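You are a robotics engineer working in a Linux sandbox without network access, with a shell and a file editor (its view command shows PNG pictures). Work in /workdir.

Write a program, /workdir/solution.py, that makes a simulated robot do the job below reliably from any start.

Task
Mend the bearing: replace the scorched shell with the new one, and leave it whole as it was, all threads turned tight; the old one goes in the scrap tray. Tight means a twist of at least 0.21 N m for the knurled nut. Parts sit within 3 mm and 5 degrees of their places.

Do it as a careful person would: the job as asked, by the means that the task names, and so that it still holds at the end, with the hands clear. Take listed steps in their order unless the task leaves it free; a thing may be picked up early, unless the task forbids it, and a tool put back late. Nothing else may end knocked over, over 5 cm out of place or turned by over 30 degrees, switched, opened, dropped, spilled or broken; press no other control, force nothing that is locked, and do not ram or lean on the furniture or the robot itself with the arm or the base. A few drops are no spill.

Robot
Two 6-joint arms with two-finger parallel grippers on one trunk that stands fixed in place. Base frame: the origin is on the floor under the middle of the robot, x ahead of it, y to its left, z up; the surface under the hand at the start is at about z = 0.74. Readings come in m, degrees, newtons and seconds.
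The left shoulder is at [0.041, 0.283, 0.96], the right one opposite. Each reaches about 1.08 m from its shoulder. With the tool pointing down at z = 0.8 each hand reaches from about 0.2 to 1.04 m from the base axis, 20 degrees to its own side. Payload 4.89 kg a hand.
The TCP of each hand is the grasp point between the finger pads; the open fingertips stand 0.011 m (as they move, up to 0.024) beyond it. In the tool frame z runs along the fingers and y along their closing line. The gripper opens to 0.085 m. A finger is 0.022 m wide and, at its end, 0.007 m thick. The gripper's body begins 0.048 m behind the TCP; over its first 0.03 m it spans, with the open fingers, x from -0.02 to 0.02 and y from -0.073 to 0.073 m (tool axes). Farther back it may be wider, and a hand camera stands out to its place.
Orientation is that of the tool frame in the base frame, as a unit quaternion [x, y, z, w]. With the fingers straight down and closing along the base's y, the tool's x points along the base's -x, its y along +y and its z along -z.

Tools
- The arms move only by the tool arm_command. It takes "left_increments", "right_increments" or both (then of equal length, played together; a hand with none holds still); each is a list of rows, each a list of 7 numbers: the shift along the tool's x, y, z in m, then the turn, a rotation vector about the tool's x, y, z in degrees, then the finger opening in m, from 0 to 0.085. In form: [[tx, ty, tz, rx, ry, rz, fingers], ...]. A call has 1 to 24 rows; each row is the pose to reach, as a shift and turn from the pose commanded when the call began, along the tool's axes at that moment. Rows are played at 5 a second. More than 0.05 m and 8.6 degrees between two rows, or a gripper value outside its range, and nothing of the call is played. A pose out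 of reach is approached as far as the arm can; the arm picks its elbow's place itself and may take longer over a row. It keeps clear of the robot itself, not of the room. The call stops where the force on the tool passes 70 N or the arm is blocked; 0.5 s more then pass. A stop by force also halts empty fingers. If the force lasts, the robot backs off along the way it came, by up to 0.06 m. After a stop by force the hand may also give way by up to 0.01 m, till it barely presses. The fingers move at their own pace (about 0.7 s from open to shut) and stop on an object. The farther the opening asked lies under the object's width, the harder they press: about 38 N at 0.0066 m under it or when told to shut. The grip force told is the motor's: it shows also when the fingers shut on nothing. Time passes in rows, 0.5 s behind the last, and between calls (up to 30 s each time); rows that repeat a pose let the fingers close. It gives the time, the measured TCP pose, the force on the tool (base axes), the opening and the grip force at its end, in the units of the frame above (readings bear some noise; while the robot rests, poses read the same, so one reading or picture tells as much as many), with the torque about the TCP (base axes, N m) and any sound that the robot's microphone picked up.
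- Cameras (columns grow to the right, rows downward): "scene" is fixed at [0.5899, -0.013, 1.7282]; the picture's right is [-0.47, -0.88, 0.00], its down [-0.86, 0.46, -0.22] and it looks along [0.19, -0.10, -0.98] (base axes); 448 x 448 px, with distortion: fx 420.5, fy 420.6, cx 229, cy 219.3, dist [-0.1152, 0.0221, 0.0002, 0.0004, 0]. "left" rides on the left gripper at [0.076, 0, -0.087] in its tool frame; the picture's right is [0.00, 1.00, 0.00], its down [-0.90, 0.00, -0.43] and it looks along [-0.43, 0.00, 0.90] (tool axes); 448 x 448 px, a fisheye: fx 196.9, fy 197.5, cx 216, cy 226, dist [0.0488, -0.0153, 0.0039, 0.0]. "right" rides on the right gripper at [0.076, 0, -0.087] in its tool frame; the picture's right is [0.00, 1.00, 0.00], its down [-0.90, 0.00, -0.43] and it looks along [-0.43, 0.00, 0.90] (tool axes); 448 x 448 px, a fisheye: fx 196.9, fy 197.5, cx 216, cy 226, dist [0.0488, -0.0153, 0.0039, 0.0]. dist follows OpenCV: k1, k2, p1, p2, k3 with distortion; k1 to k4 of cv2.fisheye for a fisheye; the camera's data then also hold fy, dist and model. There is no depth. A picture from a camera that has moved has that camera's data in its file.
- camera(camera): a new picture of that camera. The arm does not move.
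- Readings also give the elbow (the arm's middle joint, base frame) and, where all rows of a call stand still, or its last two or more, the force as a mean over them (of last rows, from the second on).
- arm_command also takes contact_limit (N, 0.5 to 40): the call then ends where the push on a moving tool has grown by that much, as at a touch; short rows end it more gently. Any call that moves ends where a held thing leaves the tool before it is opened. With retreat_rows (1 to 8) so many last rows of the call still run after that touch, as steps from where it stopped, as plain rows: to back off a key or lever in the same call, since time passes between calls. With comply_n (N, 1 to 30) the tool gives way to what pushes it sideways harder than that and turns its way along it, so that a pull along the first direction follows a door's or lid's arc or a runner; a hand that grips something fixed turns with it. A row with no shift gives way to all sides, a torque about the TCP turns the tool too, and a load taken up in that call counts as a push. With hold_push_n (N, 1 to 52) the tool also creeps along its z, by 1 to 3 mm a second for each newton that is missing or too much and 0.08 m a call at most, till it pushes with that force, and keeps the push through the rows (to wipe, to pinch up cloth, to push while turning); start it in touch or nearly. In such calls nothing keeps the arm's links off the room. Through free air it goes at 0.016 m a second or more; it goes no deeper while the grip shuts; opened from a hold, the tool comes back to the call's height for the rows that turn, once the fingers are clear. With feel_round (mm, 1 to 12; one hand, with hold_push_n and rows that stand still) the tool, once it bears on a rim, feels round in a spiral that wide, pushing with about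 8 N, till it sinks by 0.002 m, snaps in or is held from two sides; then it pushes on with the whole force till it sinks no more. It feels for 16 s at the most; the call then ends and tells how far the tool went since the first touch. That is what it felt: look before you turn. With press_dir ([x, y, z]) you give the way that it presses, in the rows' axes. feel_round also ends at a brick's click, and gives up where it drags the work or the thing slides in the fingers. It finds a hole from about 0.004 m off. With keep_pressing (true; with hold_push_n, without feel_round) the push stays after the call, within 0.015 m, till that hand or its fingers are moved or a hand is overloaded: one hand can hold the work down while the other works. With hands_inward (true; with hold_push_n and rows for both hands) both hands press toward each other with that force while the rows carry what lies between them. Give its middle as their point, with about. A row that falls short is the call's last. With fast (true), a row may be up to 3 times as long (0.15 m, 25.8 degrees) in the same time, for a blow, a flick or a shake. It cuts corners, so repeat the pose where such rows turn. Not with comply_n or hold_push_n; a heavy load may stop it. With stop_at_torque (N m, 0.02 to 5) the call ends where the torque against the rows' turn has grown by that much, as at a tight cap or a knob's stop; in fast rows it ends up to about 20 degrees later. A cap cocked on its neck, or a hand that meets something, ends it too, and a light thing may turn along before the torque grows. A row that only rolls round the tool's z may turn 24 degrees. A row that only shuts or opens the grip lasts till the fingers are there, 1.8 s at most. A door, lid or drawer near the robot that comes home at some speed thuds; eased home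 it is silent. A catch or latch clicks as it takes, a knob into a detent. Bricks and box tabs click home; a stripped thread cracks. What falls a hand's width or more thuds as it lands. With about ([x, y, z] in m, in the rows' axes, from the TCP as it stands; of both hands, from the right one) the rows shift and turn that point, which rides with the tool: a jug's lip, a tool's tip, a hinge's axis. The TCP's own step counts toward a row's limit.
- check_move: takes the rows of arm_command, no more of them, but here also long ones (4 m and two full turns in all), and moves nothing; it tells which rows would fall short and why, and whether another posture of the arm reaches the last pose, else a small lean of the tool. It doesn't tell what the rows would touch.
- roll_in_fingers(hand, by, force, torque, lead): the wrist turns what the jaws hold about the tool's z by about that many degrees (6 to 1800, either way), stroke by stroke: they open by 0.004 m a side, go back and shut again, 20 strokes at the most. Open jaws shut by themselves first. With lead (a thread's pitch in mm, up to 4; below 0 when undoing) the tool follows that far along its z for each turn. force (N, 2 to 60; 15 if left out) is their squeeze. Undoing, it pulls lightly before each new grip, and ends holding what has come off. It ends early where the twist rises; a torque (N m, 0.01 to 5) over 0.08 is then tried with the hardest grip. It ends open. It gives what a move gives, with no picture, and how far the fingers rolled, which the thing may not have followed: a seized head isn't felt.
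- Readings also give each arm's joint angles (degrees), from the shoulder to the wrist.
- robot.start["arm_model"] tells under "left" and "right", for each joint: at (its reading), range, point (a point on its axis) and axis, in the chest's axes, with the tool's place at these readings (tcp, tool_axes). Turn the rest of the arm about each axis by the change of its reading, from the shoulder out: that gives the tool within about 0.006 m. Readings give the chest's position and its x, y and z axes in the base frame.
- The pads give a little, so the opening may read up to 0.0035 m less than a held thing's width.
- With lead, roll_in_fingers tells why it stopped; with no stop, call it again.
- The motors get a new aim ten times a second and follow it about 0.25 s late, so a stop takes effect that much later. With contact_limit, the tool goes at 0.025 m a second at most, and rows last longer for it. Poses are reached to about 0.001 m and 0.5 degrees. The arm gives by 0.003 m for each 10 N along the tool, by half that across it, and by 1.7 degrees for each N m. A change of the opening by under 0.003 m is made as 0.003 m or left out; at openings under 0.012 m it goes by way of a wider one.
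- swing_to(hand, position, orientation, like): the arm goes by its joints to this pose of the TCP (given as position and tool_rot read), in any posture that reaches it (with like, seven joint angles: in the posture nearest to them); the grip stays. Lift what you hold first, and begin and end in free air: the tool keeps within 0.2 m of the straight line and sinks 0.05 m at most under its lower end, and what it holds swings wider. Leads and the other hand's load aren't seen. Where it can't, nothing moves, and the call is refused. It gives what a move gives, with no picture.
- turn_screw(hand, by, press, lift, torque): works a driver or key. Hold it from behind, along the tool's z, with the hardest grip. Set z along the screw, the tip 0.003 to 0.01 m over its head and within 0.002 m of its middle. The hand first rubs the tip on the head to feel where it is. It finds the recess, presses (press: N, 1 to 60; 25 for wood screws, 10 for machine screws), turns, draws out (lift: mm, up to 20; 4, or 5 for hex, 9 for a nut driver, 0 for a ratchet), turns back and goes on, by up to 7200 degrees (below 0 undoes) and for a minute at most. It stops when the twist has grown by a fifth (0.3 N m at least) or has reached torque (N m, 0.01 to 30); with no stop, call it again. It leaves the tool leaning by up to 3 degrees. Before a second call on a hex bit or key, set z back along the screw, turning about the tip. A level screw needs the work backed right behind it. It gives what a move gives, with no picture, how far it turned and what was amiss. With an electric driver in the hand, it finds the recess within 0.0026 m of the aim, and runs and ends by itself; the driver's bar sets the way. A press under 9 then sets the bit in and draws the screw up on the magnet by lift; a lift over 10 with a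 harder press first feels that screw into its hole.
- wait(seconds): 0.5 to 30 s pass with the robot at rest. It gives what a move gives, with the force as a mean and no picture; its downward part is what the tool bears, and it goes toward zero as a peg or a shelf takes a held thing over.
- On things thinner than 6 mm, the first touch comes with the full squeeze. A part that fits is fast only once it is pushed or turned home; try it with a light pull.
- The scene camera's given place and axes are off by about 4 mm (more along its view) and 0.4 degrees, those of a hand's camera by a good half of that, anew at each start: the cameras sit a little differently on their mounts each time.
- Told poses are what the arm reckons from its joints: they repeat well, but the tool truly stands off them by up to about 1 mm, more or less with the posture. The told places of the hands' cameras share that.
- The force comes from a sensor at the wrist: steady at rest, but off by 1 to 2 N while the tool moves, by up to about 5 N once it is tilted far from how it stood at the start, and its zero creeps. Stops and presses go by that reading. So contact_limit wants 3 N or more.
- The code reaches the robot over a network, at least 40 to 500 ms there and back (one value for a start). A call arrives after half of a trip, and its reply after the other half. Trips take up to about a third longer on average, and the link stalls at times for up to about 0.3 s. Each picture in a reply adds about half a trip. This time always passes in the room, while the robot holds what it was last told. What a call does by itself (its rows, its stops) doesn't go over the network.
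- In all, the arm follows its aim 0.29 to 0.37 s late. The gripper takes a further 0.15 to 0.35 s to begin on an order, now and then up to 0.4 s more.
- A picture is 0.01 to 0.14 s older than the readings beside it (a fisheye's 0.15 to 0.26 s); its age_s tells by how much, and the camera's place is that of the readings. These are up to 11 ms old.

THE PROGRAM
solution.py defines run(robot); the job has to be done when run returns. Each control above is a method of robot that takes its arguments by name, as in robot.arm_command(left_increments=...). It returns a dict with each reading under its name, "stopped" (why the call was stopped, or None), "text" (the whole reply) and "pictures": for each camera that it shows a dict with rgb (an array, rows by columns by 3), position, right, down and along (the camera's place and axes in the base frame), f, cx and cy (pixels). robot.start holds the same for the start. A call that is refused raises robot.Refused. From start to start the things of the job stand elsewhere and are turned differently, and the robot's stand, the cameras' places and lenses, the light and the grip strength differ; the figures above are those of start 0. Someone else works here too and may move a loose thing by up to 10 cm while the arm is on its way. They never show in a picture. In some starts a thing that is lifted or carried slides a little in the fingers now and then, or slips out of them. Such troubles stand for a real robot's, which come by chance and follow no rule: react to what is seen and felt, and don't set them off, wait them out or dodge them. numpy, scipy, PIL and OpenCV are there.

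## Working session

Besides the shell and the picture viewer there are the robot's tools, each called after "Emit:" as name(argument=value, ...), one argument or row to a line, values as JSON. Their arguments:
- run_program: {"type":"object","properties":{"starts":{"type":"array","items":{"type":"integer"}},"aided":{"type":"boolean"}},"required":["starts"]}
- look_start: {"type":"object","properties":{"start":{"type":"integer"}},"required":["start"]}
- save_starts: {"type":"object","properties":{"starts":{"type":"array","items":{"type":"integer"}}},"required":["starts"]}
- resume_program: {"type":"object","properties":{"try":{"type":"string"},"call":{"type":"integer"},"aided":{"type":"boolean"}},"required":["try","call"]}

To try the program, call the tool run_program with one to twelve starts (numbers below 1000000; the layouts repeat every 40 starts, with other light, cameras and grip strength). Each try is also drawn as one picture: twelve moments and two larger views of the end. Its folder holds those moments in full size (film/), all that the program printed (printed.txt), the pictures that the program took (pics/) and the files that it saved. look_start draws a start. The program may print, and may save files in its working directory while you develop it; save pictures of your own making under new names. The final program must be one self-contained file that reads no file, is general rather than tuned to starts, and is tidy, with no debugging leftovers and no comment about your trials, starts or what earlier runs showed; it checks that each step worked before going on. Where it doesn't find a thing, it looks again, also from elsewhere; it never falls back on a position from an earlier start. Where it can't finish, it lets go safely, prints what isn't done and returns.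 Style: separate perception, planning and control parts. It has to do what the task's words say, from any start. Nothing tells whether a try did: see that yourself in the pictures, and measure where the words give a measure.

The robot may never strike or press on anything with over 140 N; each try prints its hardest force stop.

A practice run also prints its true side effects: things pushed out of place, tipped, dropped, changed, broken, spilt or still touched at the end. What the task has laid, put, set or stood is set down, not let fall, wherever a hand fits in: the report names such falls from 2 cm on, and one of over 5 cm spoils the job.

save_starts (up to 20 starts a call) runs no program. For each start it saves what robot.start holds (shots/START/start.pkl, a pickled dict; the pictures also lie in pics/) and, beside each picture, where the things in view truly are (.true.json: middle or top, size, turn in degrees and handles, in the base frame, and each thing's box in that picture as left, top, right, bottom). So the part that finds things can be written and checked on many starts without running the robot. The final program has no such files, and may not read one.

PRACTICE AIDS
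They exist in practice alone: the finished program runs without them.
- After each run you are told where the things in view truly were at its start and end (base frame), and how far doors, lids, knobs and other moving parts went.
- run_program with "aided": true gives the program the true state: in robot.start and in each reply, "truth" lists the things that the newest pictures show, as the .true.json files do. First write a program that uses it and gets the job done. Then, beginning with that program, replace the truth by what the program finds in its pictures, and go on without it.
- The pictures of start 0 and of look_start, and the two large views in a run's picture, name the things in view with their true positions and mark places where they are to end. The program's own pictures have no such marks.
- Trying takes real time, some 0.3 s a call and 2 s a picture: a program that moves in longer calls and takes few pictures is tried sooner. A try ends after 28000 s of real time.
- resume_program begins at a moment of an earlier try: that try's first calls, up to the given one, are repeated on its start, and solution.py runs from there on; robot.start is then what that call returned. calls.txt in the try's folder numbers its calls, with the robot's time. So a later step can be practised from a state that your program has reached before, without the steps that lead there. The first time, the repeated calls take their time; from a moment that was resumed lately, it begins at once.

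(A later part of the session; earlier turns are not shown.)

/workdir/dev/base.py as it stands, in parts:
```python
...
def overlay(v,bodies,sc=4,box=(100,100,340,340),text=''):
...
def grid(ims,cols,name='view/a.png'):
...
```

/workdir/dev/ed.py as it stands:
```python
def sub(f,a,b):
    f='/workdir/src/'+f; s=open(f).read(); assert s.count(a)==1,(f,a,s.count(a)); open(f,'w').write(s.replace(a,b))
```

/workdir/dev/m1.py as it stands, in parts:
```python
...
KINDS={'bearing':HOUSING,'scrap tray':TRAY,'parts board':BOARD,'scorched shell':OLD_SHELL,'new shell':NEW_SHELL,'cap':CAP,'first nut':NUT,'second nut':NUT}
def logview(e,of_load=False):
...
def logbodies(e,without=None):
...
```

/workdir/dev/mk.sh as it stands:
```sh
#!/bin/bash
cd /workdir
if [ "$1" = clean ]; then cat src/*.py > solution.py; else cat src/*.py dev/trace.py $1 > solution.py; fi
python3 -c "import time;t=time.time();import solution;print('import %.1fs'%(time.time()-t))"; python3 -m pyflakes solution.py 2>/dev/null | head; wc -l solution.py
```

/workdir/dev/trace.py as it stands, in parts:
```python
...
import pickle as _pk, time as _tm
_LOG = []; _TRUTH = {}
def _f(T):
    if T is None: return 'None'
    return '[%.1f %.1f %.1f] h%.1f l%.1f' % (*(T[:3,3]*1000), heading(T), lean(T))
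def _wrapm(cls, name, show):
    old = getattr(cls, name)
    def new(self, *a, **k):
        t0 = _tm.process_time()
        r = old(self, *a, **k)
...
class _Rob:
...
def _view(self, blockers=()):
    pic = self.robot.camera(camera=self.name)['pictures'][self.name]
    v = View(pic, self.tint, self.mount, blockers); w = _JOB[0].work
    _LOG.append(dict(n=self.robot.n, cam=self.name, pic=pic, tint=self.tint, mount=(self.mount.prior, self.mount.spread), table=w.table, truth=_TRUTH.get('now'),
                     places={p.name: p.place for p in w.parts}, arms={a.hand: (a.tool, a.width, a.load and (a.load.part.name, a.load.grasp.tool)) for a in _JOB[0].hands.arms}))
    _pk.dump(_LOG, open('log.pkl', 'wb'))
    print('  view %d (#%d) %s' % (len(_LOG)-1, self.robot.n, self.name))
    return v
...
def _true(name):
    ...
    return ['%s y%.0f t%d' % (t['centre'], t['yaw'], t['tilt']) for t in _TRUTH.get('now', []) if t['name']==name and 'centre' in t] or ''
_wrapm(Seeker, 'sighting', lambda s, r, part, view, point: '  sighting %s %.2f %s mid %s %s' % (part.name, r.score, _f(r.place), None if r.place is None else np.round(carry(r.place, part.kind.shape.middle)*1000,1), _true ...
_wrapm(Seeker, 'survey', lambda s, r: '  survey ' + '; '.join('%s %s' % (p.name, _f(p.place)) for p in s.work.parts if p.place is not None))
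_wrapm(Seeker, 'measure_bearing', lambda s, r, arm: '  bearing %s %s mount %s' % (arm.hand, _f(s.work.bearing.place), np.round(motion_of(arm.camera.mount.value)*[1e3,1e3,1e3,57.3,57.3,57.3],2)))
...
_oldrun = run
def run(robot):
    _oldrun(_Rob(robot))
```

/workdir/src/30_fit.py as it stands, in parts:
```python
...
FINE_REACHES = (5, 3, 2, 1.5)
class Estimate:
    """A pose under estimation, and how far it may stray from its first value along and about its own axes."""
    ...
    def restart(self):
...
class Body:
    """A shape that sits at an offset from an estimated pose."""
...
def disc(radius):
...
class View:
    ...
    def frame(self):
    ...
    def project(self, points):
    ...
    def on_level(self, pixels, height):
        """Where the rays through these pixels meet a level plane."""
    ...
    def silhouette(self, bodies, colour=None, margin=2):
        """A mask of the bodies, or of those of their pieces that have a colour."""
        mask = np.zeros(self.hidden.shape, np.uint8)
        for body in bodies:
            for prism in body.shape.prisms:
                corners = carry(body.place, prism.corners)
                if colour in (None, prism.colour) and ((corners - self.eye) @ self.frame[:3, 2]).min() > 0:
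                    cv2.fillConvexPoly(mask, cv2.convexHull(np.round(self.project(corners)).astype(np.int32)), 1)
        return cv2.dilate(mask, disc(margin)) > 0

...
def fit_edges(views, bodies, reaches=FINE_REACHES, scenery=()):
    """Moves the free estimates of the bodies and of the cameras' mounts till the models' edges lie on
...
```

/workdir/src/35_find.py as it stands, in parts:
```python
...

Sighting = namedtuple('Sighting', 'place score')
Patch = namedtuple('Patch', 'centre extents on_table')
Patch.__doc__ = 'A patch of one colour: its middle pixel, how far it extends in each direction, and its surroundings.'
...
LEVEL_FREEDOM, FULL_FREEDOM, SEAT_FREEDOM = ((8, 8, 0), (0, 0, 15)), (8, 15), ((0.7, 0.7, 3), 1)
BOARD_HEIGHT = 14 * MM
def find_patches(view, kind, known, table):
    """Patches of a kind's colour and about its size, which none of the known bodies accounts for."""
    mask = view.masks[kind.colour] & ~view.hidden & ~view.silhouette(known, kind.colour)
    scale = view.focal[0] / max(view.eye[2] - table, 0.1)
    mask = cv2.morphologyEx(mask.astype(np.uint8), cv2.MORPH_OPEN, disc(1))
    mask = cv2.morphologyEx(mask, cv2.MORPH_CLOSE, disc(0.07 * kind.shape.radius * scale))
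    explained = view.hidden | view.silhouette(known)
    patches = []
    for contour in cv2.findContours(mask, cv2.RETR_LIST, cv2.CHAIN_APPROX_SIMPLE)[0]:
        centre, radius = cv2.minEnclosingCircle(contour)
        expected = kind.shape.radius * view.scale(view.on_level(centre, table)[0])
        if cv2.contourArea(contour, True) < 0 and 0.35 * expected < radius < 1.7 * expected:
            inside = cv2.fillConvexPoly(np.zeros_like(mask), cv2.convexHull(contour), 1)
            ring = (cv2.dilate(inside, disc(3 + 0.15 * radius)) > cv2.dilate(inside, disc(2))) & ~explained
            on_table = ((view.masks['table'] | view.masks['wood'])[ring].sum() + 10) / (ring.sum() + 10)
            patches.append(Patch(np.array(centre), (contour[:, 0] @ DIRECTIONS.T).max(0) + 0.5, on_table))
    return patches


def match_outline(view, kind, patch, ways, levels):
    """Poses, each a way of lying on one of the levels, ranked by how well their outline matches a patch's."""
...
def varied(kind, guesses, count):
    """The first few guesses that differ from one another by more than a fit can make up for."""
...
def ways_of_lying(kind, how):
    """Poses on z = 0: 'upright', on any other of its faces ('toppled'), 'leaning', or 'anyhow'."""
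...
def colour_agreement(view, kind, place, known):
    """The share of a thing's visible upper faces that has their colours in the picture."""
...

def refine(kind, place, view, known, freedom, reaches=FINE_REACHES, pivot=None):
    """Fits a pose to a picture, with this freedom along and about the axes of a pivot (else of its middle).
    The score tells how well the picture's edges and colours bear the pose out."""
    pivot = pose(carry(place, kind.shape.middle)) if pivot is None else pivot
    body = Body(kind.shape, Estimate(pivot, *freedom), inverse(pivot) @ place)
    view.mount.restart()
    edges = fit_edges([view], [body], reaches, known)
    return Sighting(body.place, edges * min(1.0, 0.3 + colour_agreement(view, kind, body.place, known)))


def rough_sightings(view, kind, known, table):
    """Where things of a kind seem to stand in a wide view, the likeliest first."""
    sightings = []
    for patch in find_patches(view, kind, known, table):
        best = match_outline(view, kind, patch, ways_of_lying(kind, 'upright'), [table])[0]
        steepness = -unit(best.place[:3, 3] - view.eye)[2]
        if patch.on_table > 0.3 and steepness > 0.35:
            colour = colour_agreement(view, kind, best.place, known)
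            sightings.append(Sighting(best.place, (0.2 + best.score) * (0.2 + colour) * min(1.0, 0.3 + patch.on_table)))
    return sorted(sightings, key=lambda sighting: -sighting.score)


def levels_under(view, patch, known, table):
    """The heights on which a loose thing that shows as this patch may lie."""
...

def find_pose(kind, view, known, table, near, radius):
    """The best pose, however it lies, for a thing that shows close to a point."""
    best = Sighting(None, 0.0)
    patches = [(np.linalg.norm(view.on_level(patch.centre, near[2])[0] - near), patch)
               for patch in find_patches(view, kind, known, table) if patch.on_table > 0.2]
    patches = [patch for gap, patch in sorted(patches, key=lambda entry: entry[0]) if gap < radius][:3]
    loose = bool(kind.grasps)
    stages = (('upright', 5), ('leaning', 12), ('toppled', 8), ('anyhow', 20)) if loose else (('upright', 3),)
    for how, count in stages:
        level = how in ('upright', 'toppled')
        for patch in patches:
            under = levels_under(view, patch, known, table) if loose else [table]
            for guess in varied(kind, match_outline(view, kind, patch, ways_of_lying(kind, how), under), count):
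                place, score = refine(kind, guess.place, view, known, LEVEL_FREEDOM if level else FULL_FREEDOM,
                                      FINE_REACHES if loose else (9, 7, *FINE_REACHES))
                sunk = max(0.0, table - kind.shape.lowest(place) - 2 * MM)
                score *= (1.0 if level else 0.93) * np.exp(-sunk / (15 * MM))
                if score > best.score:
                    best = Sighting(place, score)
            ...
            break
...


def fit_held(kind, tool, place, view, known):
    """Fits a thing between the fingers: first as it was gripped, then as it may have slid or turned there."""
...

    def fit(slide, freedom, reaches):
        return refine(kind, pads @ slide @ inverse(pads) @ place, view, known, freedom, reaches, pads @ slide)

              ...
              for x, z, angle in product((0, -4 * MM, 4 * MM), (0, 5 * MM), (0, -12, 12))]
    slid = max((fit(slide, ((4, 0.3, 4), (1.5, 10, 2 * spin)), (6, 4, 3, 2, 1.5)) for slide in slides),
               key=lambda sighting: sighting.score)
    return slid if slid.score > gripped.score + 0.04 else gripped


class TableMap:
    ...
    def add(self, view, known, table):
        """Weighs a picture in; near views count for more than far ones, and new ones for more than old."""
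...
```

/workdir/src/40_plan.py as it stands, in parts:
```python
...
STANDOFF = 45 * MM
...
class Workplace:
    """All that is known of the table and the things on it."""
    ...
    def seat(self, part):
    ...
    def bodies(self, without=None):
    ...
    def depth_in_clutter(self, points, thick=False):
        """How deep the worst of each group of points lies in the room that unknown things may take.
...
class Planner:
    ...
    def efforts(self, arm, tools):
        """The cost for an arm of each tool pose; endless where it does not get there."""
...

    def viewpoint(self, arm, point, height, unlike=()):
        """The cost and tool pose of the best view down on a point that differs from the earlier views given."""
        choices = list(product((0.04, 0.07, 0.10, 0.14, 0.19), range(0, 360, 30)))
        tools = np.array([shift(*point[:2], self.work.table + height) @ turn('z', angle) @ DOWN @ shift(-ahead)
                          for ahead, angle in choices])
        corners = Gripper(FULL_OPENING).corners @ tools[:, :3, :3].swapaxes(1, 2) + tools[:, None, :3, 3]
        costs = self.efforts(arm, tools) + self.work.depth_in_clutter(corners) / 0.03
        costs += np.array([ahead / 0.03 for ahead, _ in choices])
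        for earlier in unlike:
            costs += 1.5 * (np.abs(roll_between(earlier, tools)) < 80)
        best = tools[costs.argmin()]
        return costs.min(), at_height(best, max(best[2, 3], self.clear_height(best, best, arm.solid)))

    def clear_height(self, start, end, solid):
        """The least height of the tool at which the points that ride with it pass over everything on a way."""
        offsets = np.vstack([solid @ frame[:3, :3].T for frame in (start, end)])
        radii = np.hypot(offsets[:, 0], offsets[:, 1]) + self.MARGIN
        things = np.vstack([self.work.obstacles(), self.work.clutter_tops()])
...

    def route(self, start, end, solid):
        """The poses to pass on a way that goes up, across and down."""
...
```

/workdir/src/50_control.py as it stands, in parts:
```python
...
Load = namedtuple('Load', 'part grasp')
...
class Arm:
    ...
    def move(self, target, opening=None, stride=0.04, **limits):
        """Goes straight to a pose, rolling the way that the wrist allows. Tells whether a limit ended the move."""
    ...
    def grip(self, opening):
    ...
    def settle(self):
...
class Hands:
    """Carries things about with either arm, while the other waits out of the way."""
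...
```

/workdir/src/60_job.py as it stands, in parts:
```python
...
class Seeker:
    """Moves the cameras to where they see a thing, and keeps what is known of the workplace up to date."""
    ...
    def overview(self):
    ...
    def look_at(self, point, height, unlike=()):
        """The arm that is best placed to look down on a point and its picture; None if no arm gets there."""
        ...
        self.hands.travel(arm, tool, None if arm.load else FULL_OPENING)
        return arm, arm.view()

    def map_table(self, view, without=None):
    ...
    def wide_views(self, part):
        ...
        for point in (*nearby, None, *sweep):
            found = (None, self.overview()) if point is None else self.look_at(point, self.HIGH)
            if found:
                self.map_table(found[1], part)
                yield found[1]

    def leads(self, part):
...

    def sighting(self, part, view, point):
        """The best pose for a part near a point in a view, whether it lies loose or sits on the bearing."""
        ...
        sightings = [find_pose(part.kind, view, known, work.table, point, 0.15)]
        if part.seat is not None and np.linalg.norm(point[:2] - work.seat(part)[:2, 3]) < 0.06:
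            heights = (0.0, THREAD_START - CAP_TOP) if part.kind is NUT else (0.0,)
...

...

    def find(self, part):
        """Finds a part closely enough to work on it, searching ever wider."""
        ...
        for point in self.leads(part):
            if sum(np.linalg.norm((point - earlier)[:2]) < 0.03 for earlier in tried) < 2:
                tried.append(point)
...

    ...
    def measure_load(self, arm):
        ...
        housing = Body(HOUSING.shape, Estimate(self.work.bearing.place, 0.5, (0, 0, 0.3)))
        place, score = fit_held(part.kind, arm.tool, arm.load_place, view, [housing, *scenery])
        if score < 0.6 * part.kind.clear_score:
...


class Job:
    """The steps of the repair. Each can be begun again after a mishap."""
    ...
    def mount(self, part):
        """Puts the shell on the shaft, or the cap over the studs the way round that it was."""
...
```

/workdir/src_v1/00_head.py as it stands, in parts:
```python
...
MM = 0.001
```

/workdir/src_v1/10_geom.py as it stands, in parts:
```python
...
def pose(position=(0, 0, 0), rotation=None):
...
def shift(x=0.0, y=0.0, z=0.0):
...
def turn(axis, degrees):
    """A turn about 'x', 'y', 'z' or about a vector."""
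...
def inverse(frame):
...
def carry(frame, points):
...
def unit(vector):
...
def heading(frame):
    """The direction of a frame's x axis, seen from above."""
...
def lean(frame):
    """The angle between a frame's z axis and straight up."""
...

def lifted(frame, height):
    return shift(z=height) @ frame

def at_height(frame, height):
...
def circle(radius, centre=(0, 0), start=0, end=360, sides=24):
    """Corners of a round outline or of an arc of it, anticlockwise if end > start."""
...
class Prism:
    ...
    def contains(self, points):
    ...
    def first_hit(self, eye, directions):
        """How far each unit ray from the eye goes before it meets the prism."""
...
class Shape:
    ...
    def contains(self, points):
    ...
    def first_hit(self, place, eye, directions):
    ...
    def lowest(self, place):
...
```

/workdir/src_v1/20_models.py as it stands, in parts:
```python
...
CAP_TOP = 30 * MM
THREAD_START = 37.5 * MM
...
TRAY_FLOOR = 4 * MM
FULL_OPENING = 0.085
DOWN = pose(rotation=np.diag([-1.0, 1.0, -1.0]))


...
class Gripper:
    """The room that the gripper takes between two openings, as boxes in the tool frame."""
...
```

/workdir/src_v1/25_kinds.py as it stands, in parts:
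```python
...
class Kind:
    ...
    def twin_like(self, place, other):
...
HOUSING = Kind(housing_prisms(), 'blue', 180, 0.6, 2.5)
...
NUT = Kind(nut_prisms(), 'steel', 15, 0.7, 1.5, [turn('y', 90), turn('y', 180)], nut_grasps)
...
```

```bash
cd /workdir && python3 - <<'E'
exec(open('dev/ed.py').read())
import re
s=open('src/35_find.py').read()
a=s.index('def refine('); b=s.index('def rough_sightings')
s=s[:a]+'''def refine(kind, place, views, known, freedom, reaches=FINE_REACHES, pivot=None):
    """Fits a pose to pictures, with this freedom along and about the axes of a pivot (else of its middle).
    The score tells how well the pictures' edges and colours bear the pose out."""
    pivot = pose(carry(place, kind.shape.middle)) if pivot is None else pivot
    body = Body(kind.shape, Estimate(pivot, *freedom), inverse(pivot) @ place)
    for view in views:
        view.mount.restart()
    edges = fit_edges(views, [body], reaches, known)
    colour = np.mean([colour_agreement(view, kind, body.place, known) for view in views])
    return Sighting(body.place, edges * min(1.0, 0.3 + colour), freedom)


def plausibility(kind, place, view, known, table):
    """Near 1 for a pose in the open; less if it sinks into the table or into known things, or hides behind them."""
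    shape = kind.shape
    points = carry(place, shape.points - 1.5 * MM * shape.normals)[::1 + len(shape.points) // 200]
    ranges = np.linalg.norm(points - view.eye, axis=1)
    buried, hidden = np.zeros((2, len(points)), bool)
    for body in known:
        buried |= body.shape.contains(carry(inverse(body.place), points))
        hidden |= body.shape.first_hit(body.place, view.eye, unit(points - view.eye)) < ranges
    sunk = max(0.0, table - shape.lowest(place) - 2 * MM)
    return np.exp(-sunk / (15 * MM) - max(0.0, buried.mean() - 0.05) / 0.15) * min(1.0, 1.4 - hidden.mean())


def judge(kind, place, views, known, table, freedom):
    """Refines the pose of a thing at rest, and weighs its score by how likely a thing is to lie like that."""
    reaches = FINE_REACHES if kind.grasps else (9, 7, *FINE_REACHES)
    place, score, _ = refine(kind, place, views, known, freedom, reaches)
    score *= plausibility(kind, place, views[-1], known, table) * (0.93 if freedom is FULL_FREEDOM else 1.0)
    return Sighting(place, score, freedom)


def best_first(sightings):
    return sorted(sightings, key=lambda sighting: -sighting.score)


'''+s[b:]
s=s.replace("    return sorted(sightings, key=lambda sighting: -sighting.score)\n\n\ndef levels_under","    return best_first(sightings)\n\n\ndef levels_under")
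a=s.index('def find_pose('); b=s.index('def fit_held')
s=s[:a]+'''def find_poses(kind, view, known, table, near, radius):
    """Poses, however they lie, for a thing that shows close to a point; the best first."""
    patches = [(np.linalg.norm(view.on_level(patch.centre, near[2])[0] - near), patch)
               for patch in find_patches(view, kind, known, table) if patch.on_table > 0.2]
    patches = [patch for gap, patch in sorted(patches, key=lambda entry: entry[0]) if gap < radius][:3]
    stages = (('upright', 5), ('leaning', 12), ('toppled', 8), ('anyhow', 20)) if kind.grasps else (('upright', 3),)
    sightings = []
    for how, count in stages:
        for patch in patches:
            under = levels_under(view, patch, known, table) if kind.grasps else [table]
            for guess in varied(kind, match_outline(view, kind, patch, ways_of_lying(kind, how), under), count):
                flat = how in ('upright', 'toppled') and kind.shape.lowest(guess.place) < table + BOARD_HEIGHT + MM
                sightings.append(judge(kind, guess.place, [view], known, table, LEVEL_FREEDOM if flat else FULL_FREEDOM))
        if any(sighting.score > kind.clear_score for sighting in sightings):
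            break
    return best_first(sightings)


'''+s[b:]
open('src/35_find.py','w').write(s)
sub('35_find.py',"Sighting = namedtuple('Sighting', 'place score')\n","""Sighting = namedtuple('Sighting', 'place score freedom', defaults=[None])
Sighting.__doc__ = 'A pose, how well the pictures bear it out, and the freedom (mm, degrees) that its fit had.'
""")
sub('35_find.py',"inverse(pads) @ place, view, known, freedom, reaches, pads @ slide)","inverse(pads) @ place, [view], known, freedom, reaches, pads @ slide)")
sub('35_find.py',"""    slid = max((fit(slide, ((4, 0.3, 4), (1.5, 10, 2 * spin)), (6, 4, 3, 2, 1.5)) for slide in slides),
               key=lambda sighting: sighting.score)
""","""    slid = best_first(fit(slide, ((4, 0.3, 4), (1.5, 10, 2 * spin)), (6, 4, 3, 2, 1.5)) for slide in slides)[0]
""")
s=open('src/60_job.py').read()
a=s.index('    def sighting(self'); b=s.index('    def find(self')
s=s[:a]+'''    def sightings(self, part, views, point, earlier):
        """The likeliest poses for a part about a point, loose or on its seat, by the newest view alone and by
        that together with the one before it, from which the earlier sightings come."""
        work, kind, known = self.work, part.kind, self.work.bodies(part)
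        sightings = find_poses(kind, views[-1], known, work.table, point, 0.15)
        if part.seat is not None and np.linalg.norm(point[:2] - work.seat(part)[:2, 3]) < 0.06:
            sightings += [judge(kind, lifted(work.seat(part), height), views[-1:], known, work.table, SEAT_FREEDOM)
                          for height in ((0.0, THREAD_START - CAP_TOP) if kind is NUT else (0.0,))]
        sightings = varied(kind, best_first(sightings), 5)
        if len(views) > 1:
            joint = [judge(kind, place, views[-2:], known, work.table, freedom)
                     for place, _, freedom in sightings + earlier]
            alone = [sighting._replace(score=0.8 * sighting.score) for sighting in sightings]
            sightings = varied(kind, best_first(joint + alone), 5)
        return [sighting for sighting in sightings if sighting.score > 0.4 * kind.clear_score]

    def look_closely(self, part, point):
        """Looks for a part about a point, and again from other sides while its pose is in doubt."""
        kind, views, sightings = part.kind, [], []
        while len(views) < 4:
            view = self.look_at(point, self.CLOSE, [view.eye for view in views])
            if view is None:
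                break
            views.append(view)
            sightings = self.sightings(part, views, point, sightings)
            found = [Body(kind.shape, sighting.place) for sighting in sightings[:1]]
            self.work.map.add(view, self.work.bodies(part) + found, self.work.table)
            if not sightings:
                break
            place, score, freedom = sightings[0]
            aimed_at, point = point, carry(place, kind.shape.middle)
            firm = len(views) > 1 or freedom is not FULL_FREEDOM
            if firm and score > kind.clear_score * (1 - 0.07 * (len(views) - 1)) and gap(aimed_at, point) < 0.05:
                break
        if not sightings or sightings[0].score < 0.7 * kind.clear_score:
            return False
        part.place = sightings[0].place if part.place is None else kind.twin_like(sightings[0].place, part.place)
        return True

'''+s[b:]
open('src/60_job.py','w').write(s)
sub('60_job.py',"""        \"\"\"The arm that is best placed to look down on a point and its picture; None if no arm gets there.\"\"\"""","""        \"\"\"A picture down on a point from the arm that is best placed for it; None if no arm gets there.\"\"\"""")
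sub('60_job.py',"        return arm, arm.view()\n","        return arm.view()\n")
sub('60_job.py',"""            found = (None, self.overview()) if point is None else self.look_at(point, self.HIGH)
            if found:
                self.map_table(found[1], part)
                yield found[1]
""","""            view = self.overview() if point is None else self.look_at(point, self.HIGH)
            if view is not None:
                self.map_table(view, part)
                yield view
""")
sub('60_job.py',"np.linalg.norm(point[:2] - work.seat(part)[:2, 3]) < 0.06","gap(point, work.seat(part)[:3, 3]) < 0.06")
sub('60_job.py',"np.linalg.norm((point - earlier)[:2]) < 0.03","gap(point, earlier) < 0.03")
sub('60_job.py',"place, score = fit_held(","place, score, _ = fit_held(")
sub('10_geom.py',"""def lifted(frame, height):""","""def gap(first, second):
    \"\"\"The distance between points, seen from above.\"\"\"
    return np.linalg.norm(np.subtract(first, second)[..., :2], axis=-1)


def lifted(frame, height):""")
sub('35_find.py',"""    patches = [(np.linalg.norm(view.on_level(patch.centre, near[2])[0] - near), patch)
               for patch in find_patches(view, kind, known, table) if patch.on_table > 0.2]
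    patches = [patch for gap, patch in sorted(patches, key=lambda entry: entry[0]) if gap < radius][:3]
""","""    def off(patch):
        return gap(view.on_level(patch.centre, near[2])[0], near)

    patches = sorted(find_patches(view, kind, known, table), key=off)
    patches = [patch for patch in patches if patch.on_table > 0.2 and off(patch) < radius][:3]
""")
s=open('src/40_plan.py').read()
a=s.index('    def viewpoint('); b=s.index('    def clear_height')
s=s[:a]+'''    def viewpoint(self, arm, point, height, unlike=()):
        """The cost and tool pose of the best view down on a point, from elsewhere than the camera places given."""
        choices = list(product((0.0, 0.04, 0.07, 0.10, 0.14, 0.19), range(0, 360, 30)))
        tools = np.array([shift(*point[:2], self.work.table + height) @ turn('z', angle) @ DOWN @ shift(-ahead)
                          for ahead, angle in choices])
        corners = Gripper(FULL_OPENING).corners @ tools[:, :3, :3].swapaxes(1, 2) + tools[:, None, :3, 3]
        costs = self.efforts(arm, tools) + self.work.depth_in_clutter(corners) / 0.03
        costs += np.array([abs(ahead - 0.04) / 0.03 for ahead, _ in choices])
        for earlier in unlike:
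            costs += np.maximum(0.09 - gap((tools @ CAMERA_PLACE)[:, :3], earlier), 0) / 0.02
        best = tools[costs.argmin()]
        return costs.min(), at_height(best, max(best[2, 3], self.clear_height(best, best, arm.solid)))

'''+s[b:]
open('src/40_plan.py','w').write(s)
sub('20_models.py',"FULL_OPENING = 0.085\n","FULL_OPENING = 0.085\nCAMERA_PLACE = np.array([0.076, 0.0, -0.087, 1.0])\n")
sub('40_plan.py',"""        radii = np.hypot(offsets[:, 0], offsets[:, 1]) + self.MARGIN""","""        radii = gap(offsets, 0) + self.MARGIN""")
E
grep -n "gap" src/*.py | grep -v "gaps" | cut -c1-150
cat > dev/r1.py <<'E'
# replay close looks from logs: python3 dev/r1.py run part view [view...]
exec(open('dev/m1.py').read().split("if __name__")[0])
run,name=sys.argv[1:3]; L=pickle.load(open(f'runs/{run}/log.pkl','rb'))
w=Workplace(); part=[p for p in w.parts if p.name==name][0]
sk=Seeker.__new__(Seeker); sk.work=w; views=[]; S=[]; ims=[]
for k in map(int,sys.argv[3:]):
    e=L[k]; w.table=e['table']; w.bearing.kind=HOUSING
    for p in w.parts: p.place=e['places'][p.name]
    v=logview(e); 
    if views and L[kp]['cam']==e['cam']: v.mount=views[-1].mount
    views.append(v); kp=k
    pt=part.middle if not S else carry(S[0].place,part.kind.shape.middle)
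    t0=time.time(); S=sk.sightings(part,views,pt,S)
    tn={'cap':'bearing cap','first nut':'knurled nut','second nut':'knurled nut'}.get(name,name)
    print(k,'%.1fs'%(time.time()-t0),[(t['centre'],t['yaw'],t['tilt']) for t in e['truth'] or [] if t['name']==tn and 'centre' in t])
    for s in S: print('   %.2f'%s.score,np.round(carry(s.place,part.kind.shape.middle)*1000,1),'h%.0f l%.0f'%(heading(s.place),lean(s.place)),s.freedom)
    c=np.clip(v.project(pt[None])[0].astype(int),70,378)
    ims.append(overlay(v,[Body(part.kind.shape,s.place) for s in S[:1]],4,(c[0]-70,c[1]-70,c[0]+70,c[1]+70),str(k)))
grid(ims,min(3,len(ims)))
E
python3 dev/r1.py 011_start6 "new shell" 13;python3 dev/r1.py 011_start24 "new shell" 27; python3 dev/r1.py 011_start6 "second nut" 6 7
```

```text
src/10_geom.py:75:def gap(first, second):
src/35_find.py:150:        return gap(view.on_level(patch.centre, near[2])[0], near)
src/40_plan.py:236:            costs += np.maximum(0.09 - gap((tools @ CAMERA_PLACE)[:, :3], earlier), 0) / 0.02
src/40_plan.py:243:        radii = gap(offsets, 0) + self.MARGIN
src/60_job.py:63:        if part.seat is not None and gap(point, work.seat(part)[:3, 3]) < 0.06:
src/60_job.py:90:            if firm and score > kind.clear_score * (1 - 0.07 * (len(views) - 1)) and gap(aimed_at, point) < 0.05:
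src/60_job.py:101:            if sum(gap(point, earlier) < 0.03 for earlier in tried) < 2:
13 2.1s [([0.81, -0.01, 0.8], -90.0, 0)]
   0.79 [810.  -10.9 800.6] h90 l1 ((0.7, 0.7, 3), 1)
27 2.0s [([0.81, -0.01, 0.8], -90.0, 0)]
   0.80 [810.4  -8.8 800.7] h90 l1 ((0.7, 0.7, 3), 1)
6 4.4s [([0.799, 0.01, 0.83], 166.0, 90), ([0.705, -0.07, 0.748], 11.0, 0)]
   0.42 [796.4  16.7 831.6] h-118 l47 (8, 15)
   0.39 [793.9  15.1 835. ] h53 l89 (8, 15)
   0.38 [794.3  14.6 828.4] h-107 l91 (8, 15)
   0.37 [798.9  13.4 843.4] h-93 l137 (8, 15)
   0.37 [794.8  13.7 831.3] h-108 l135 (8, 15)
7 4.8s [([0.799, 0.01, 0.83], 166.0, 90), ([0.705, -0.07, 0.748], 11.0, 0)]
   0.54 [794.7  11.1 827.2] h2 l93 (8, 15)
   0.39 [793.5  10.4 836. ] h58 l76 (8, 15)
   0.36 [794.   13.7 831. ] h-123 l90 (8, 15)
   0.36 [793.6  15.5 834.2] h-44 l88 (8, 15)
   0.34 [794.7  14.1 831.3] h-99 l131 (8, 15)
```

View /workdir/view/a.png

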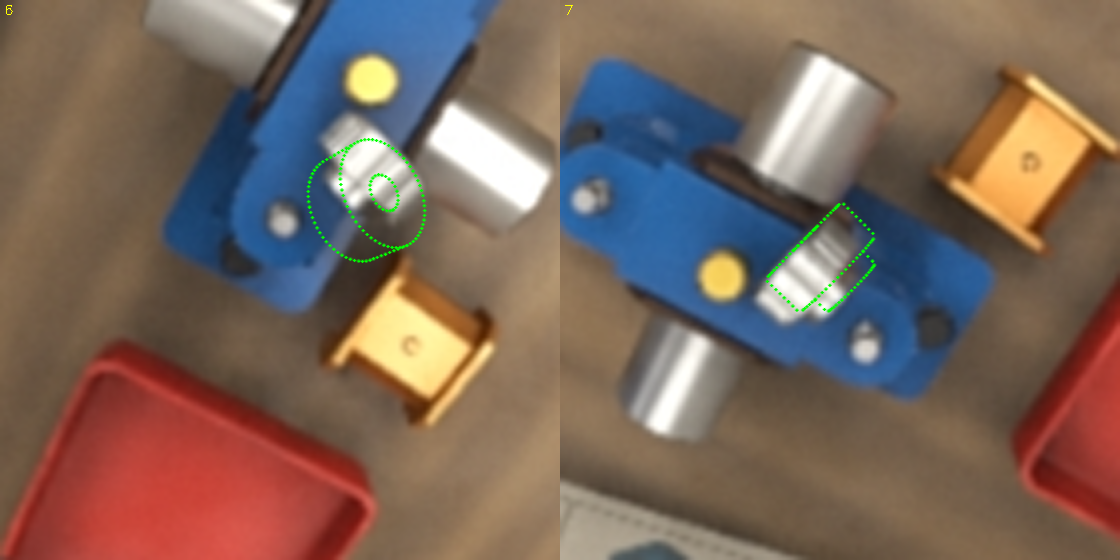

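```bash
cd /workdir && cat > dev/r2.py <<'E'
exec(open('dev/m1.py').read().split("if __name__")[0])
run,name=sys.argv[1:3]; L=pickle.load(open(f'runs/{run}/log.pkl','rb')); kind=KINDS[name]; ims=[]
for k in map(int,sys.argv[3:]):
    e=L[k]; v=logview(e); known=logbodies(e,name); pt=carry(e['places'][name],kind.shape.middle)
    c=np.clip(v.project(pt[None])[0].astype(int),70,378); box=(c[0]-70,c[1]-70,c[0]+70,c[1]+70)
    ims.append(overlay(v,known,3,box,str(k)))
    m=v.masks[kind.colour]; sil=v.silhouette(known,kind.colour)
    im=np.zeros_like(v.rgb); im[m]=(255,255,255); im[m&sil]=(120,120,0); im[v.hidden]=(0,0,90)
    for p in find_patches(v,kind,known,e['table']):
        print(k,p.centre,p.on_table); cv2.circle(im,tuple(p.centre.astype(int).tolist()),1,(255,0,0))
    v.rgb=im; ims.append(overlay(v,[],3,box))
grid(ims,4)
E
python3 dev/r2.py 011_start6 "second nut" 6 7
```

```text
6 [201.5 186. ] 1.0
6 [236.75756836 165.51515198] 0.7283950617283951
6 [195.5 152.5] 1.0
6 [272. 115.] 1.0
7 [108.77999878 268.22000122] 0.13157894736842105
7 [ 82.  257.5] 0.3333333333333333
7 [ 76.  228.5] 0.2702702702702703
7 [203.  203.5] 1.0
7 [152.  176.5] 1.0
7 [203. 175.] 1.0
7 [136.5 164.5] 1.0
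7 [223.96551514 158.51724243] 0.7922077922077922
7 [140.5 136. ] 1.0
7 [169.5 130.5] 1.0
```

View /workdir/view/a.png

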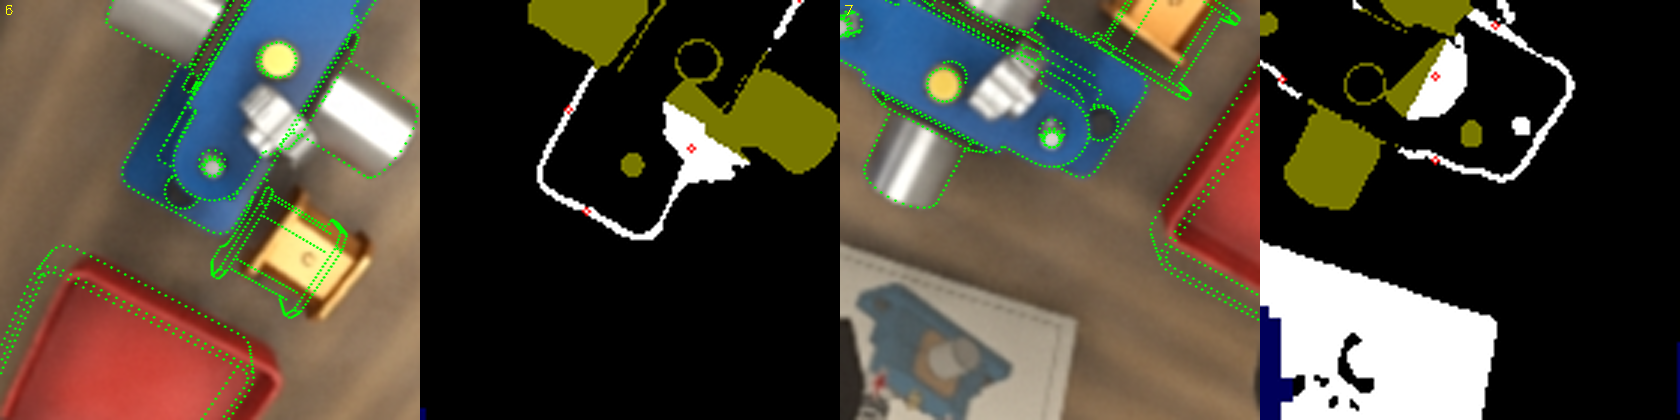

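```bash
cd /workdir && python3 - <<'E'
exec(open('dev/ed.py').read())
sub('30_fit.py','''        """A mask of the bodies, or of those of their pieces that have a colour."""
        mask = np.zeros(self.hidden.shape, np.uint8)
        for body in bodies:
            for prism in body.shape.prisms:
                corners = carry(body.place, prism.corners)
                if colour in (None, prism.colour) and ((corners - self.eye) @ self.frame[:3, 2]).min() > 0:
                    cv2.fillConvexPoly(mask, cv2.convexHull(np.round(self.project(corners)).astype(np.int32)), 1)
''','''        """A mask of the bodies, or of where they show a colour; higher pieces cover lower ones."""
        mask = np.zeros(self.hidden.shape, np.uint8)
        pieces = [(carry(body.place, prism.corners), prism.colour) for body in bodies for prism in body.shape.prisms]
        for corners, own_colour in sorted(pieces, key=lambda piece: piece[0][:, 2].max()):
            if ((corners - self.eye) @ self.frame[:3, 2]).min() > 0:
                outline = cv2.convexHull(np.round(self.project(corners)).astype(np.int32))
                cv2.fillConvexPoly(mask, outline, int(colour in (None, own_colour)))
''')
sub('35_find.py',"cv2.MORPH_OPEN, disc(1))\n    mask","cv2.MORPH_OPEN, disc(max(1, 2.2 * MM * scale)))\n    mask")
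E
python3 dev/r1.py 011_start6 "second nut" 6 7; cp view/a.png view/b.png;  python3 dev/r2.py 011_start6 "second nut" 6 7; python3 -c "
import cv2,numpy as np
a=cv2.imread('view/a.png');b=cv2.imread('view/b.png');b=cv2.resize(b,None,fx=.75,fy=.75)
cv2.imwrite('view/a.png',np.vstack([a,np.hstack([b,np.zeros((b.shape[0],a.shape[1]-b.shape[1],3),np.uint8)])]))"
```

```text
6 1.7s [([0.799, 0.01, 0.83], 166.0, 90), ([0.705, -0.07, 0.748], 11.0, 0)]
   0.53 [798.8   9.6 829.3] h130 l88 (8, 15)
   0.46 [799.2   9.5 826.5] h64 l39 (8, 15)
   0.43 [799.3  13.6 826.4] h27 l13 (8, 15)
   0.43 [797.5   9.4 830. ] h-121 l83 (8, 15)
   0.39 [798.7   8.5 831.8] h-64 l91 (8, 15)
7 2.9s [([0.799, 0.01, 0.83], 166.0, 90), ([0.705, -0.07, 0.748], 11.0, 0)]
   0.54 [799.4   9.6 826.5] h160 l91 (8, 15)
   0.46 [799.    9.7 828.5] h62 l88 (8, 15)
   0.40 [800.1  15.3 826.9] h31 l11 (8, 15)
   0.39 [797.4   3.4 826. ] h90 l49 (8, 15)
   0.38 [798.6   5.8 827.3] h173 l151 (8, 15)
6 [238.32183838 159.60919189] 0.6853932584269663
7 [109. 270.] 0.15625
7 [200.  175.5] 1.0
```

View /workdir/view/a.png

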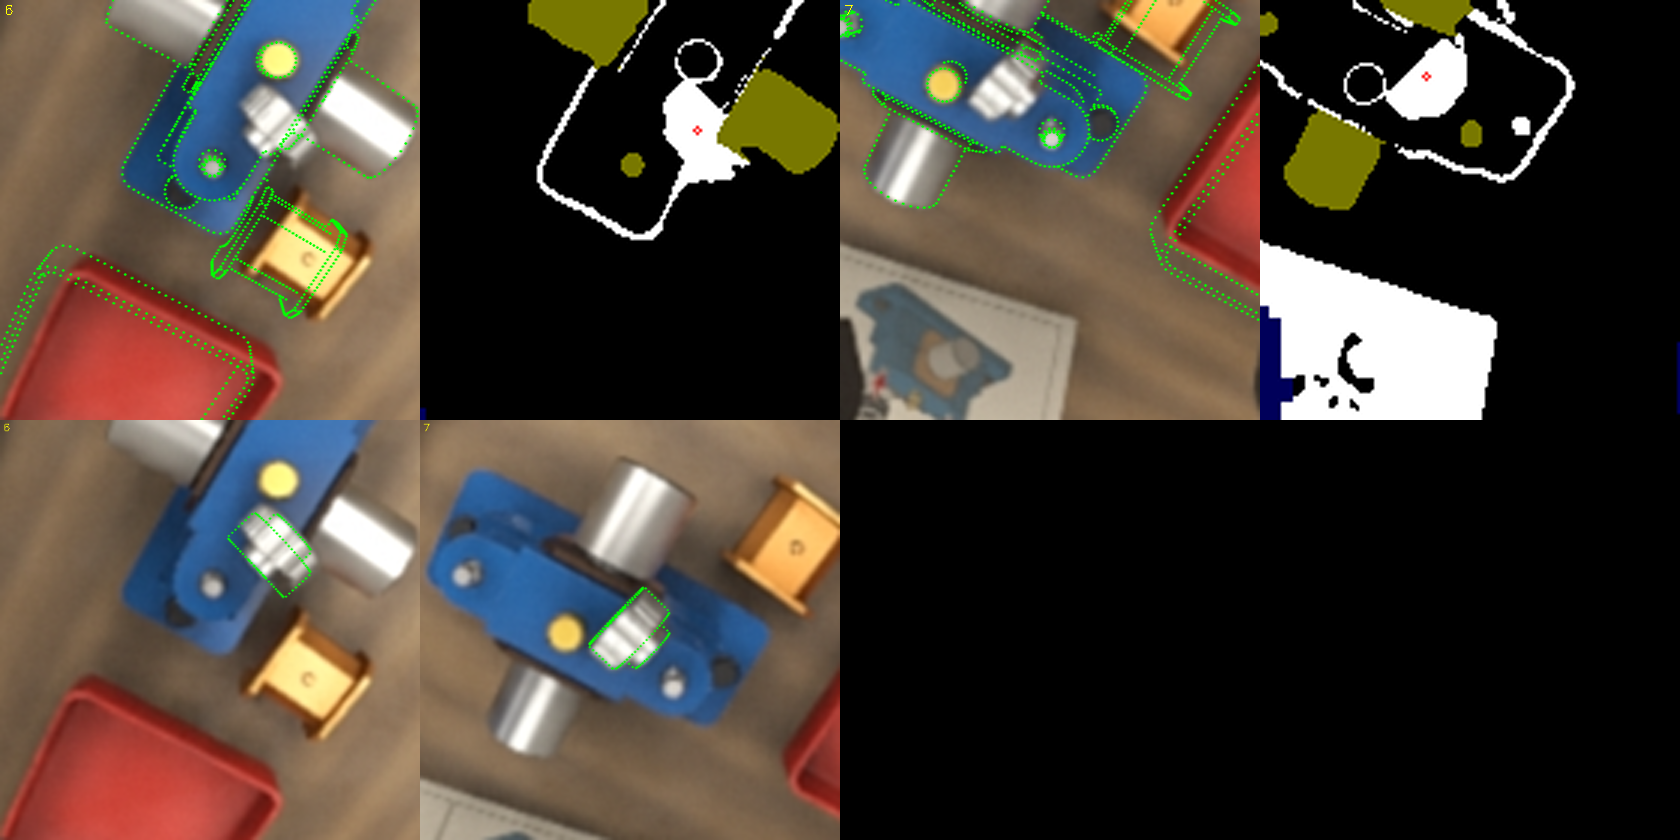

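```bash
cd /workdir && python3 - <<'E'
s=open('dev/trace.py').read()
s=s.replace("_LOG = []; _TRUTH = {}\n","""_LOG = []; _TRUTH = {}
import builtins as _bi
def print(*a):
    t = ' '.join(map(str, a))
    with open('trace.txt', 'a') as f: f.write(t + '\\n')
    if t.startswith(('Giving', 'While')) or (t.startswith('Trying') and not globals().get('_QUIET')): _bi.print(t[:110])
""")
a=s.index("_wrapm(Seeker, 'sighting'"); b=s.index("_wrapm(Seeker, 'survey'")
s=s[:a]+"""def _sg(s, r, part, views, point, earlier):
    _LOG[-1].update(part=part.name, point=point, nth=len(views), found=[tuple(x) for x in r])
    if not r: return '  sighting %s none %s' % (part.name, _true(part.name))
    x = r[0]
    return '  sighting %s %.2f%s mid %s h%.0f l%.0f %s next %s' % (part.name, x.score, 'F' if x.freedom is FULL_FREEDOM else 'S' if x.freedom is SEAT_FREEDOM else 'L', np.round(carry(x.place, part.kind.shape.middle)*1000,1).tolist(), heading(x.place), lean(x.place), _true(part.name), ['%.2f' % y.score for y in r[1:2]])
_wrapm(Seeker, 'sightings', _sg)
"""+s[b:]
s=s.replace("    _pk.dump(_LOG, open('log.pkl', 'wb'))\n","")
s=s.replace("    _oldrun(_Rob(robot))","    try: _oldrun(_Rob(robot))\n    finally: _pk.dump(_LOG, open('log.pkl', 'wb'))")
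open('dev/trace.py','w').write(s)
E
cat > dev/drop.py <<'E'

# ---- development harness: lets parts fall ----
import random as _rd
_QUIET = True
_COUNT = {}; _RNG = _rd.Random()
Job.TRIES = 9
def _want(arm, p):
    return arm.load and _COUNT.get((arm.load.part.name, len(_DONE)), 0) < 1 and _RNG.random() < p
def _drop(arm):
    load, op = arm.load, arm.opening
    _COUNT[(load.part.name, len(_DONE))] = 1
    print('DROP', load.part.name, _f(arm.load_place))
    arm.load = None; arm.grip(op + 0.016); arm.grip(op); arm.load = load; arm.settle()
_DONE = []
_oldpersist = Job.persist
def _persist(self, *a):
    r = _oldpersist(self, *a); _DONE.append(1); return r
Job.persist = _persist
def _lift(self, arm, part, grasp):
    arm.load, part.place = Load(part, grasp), None
    if _want(arm, 0.5):
        arm.move(shift(_RNG.gauss(0, .0007), _RNG.gauss(0, .0007)) @ lifted(arm.aim, _RNG.uniform(0.03, 0.05)), stride=10 * MM); _drop(arm)
    arm.move(lifted(arm.aim, STANDOFF + 5 * MM), stride=10 * MM)
Hands.lift = _lift
def _follow(self, arm, target, opening):
    *route, end = self.planner.route(arm.aim, target, arm.solid)
    for waypoint in route + [end]:
        if gap(waypoint[:3, 3], arm.aim[:3, 3]) > 0.03 and _want(arm, 0.6):
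            arm.move(pose(_RNG.uniform(0.1, 0.9) * (waypoint[:3, 3] - arm.aim[:3, 3])) @ arm.aim); _drop(arm)
        arm.move(waypoint, opening if waypoint is end else None)
Hands._follow = _follow
E
dev/mk.sh dev/drop.py
```

```text
import 2.7s
1988 solution.py
```

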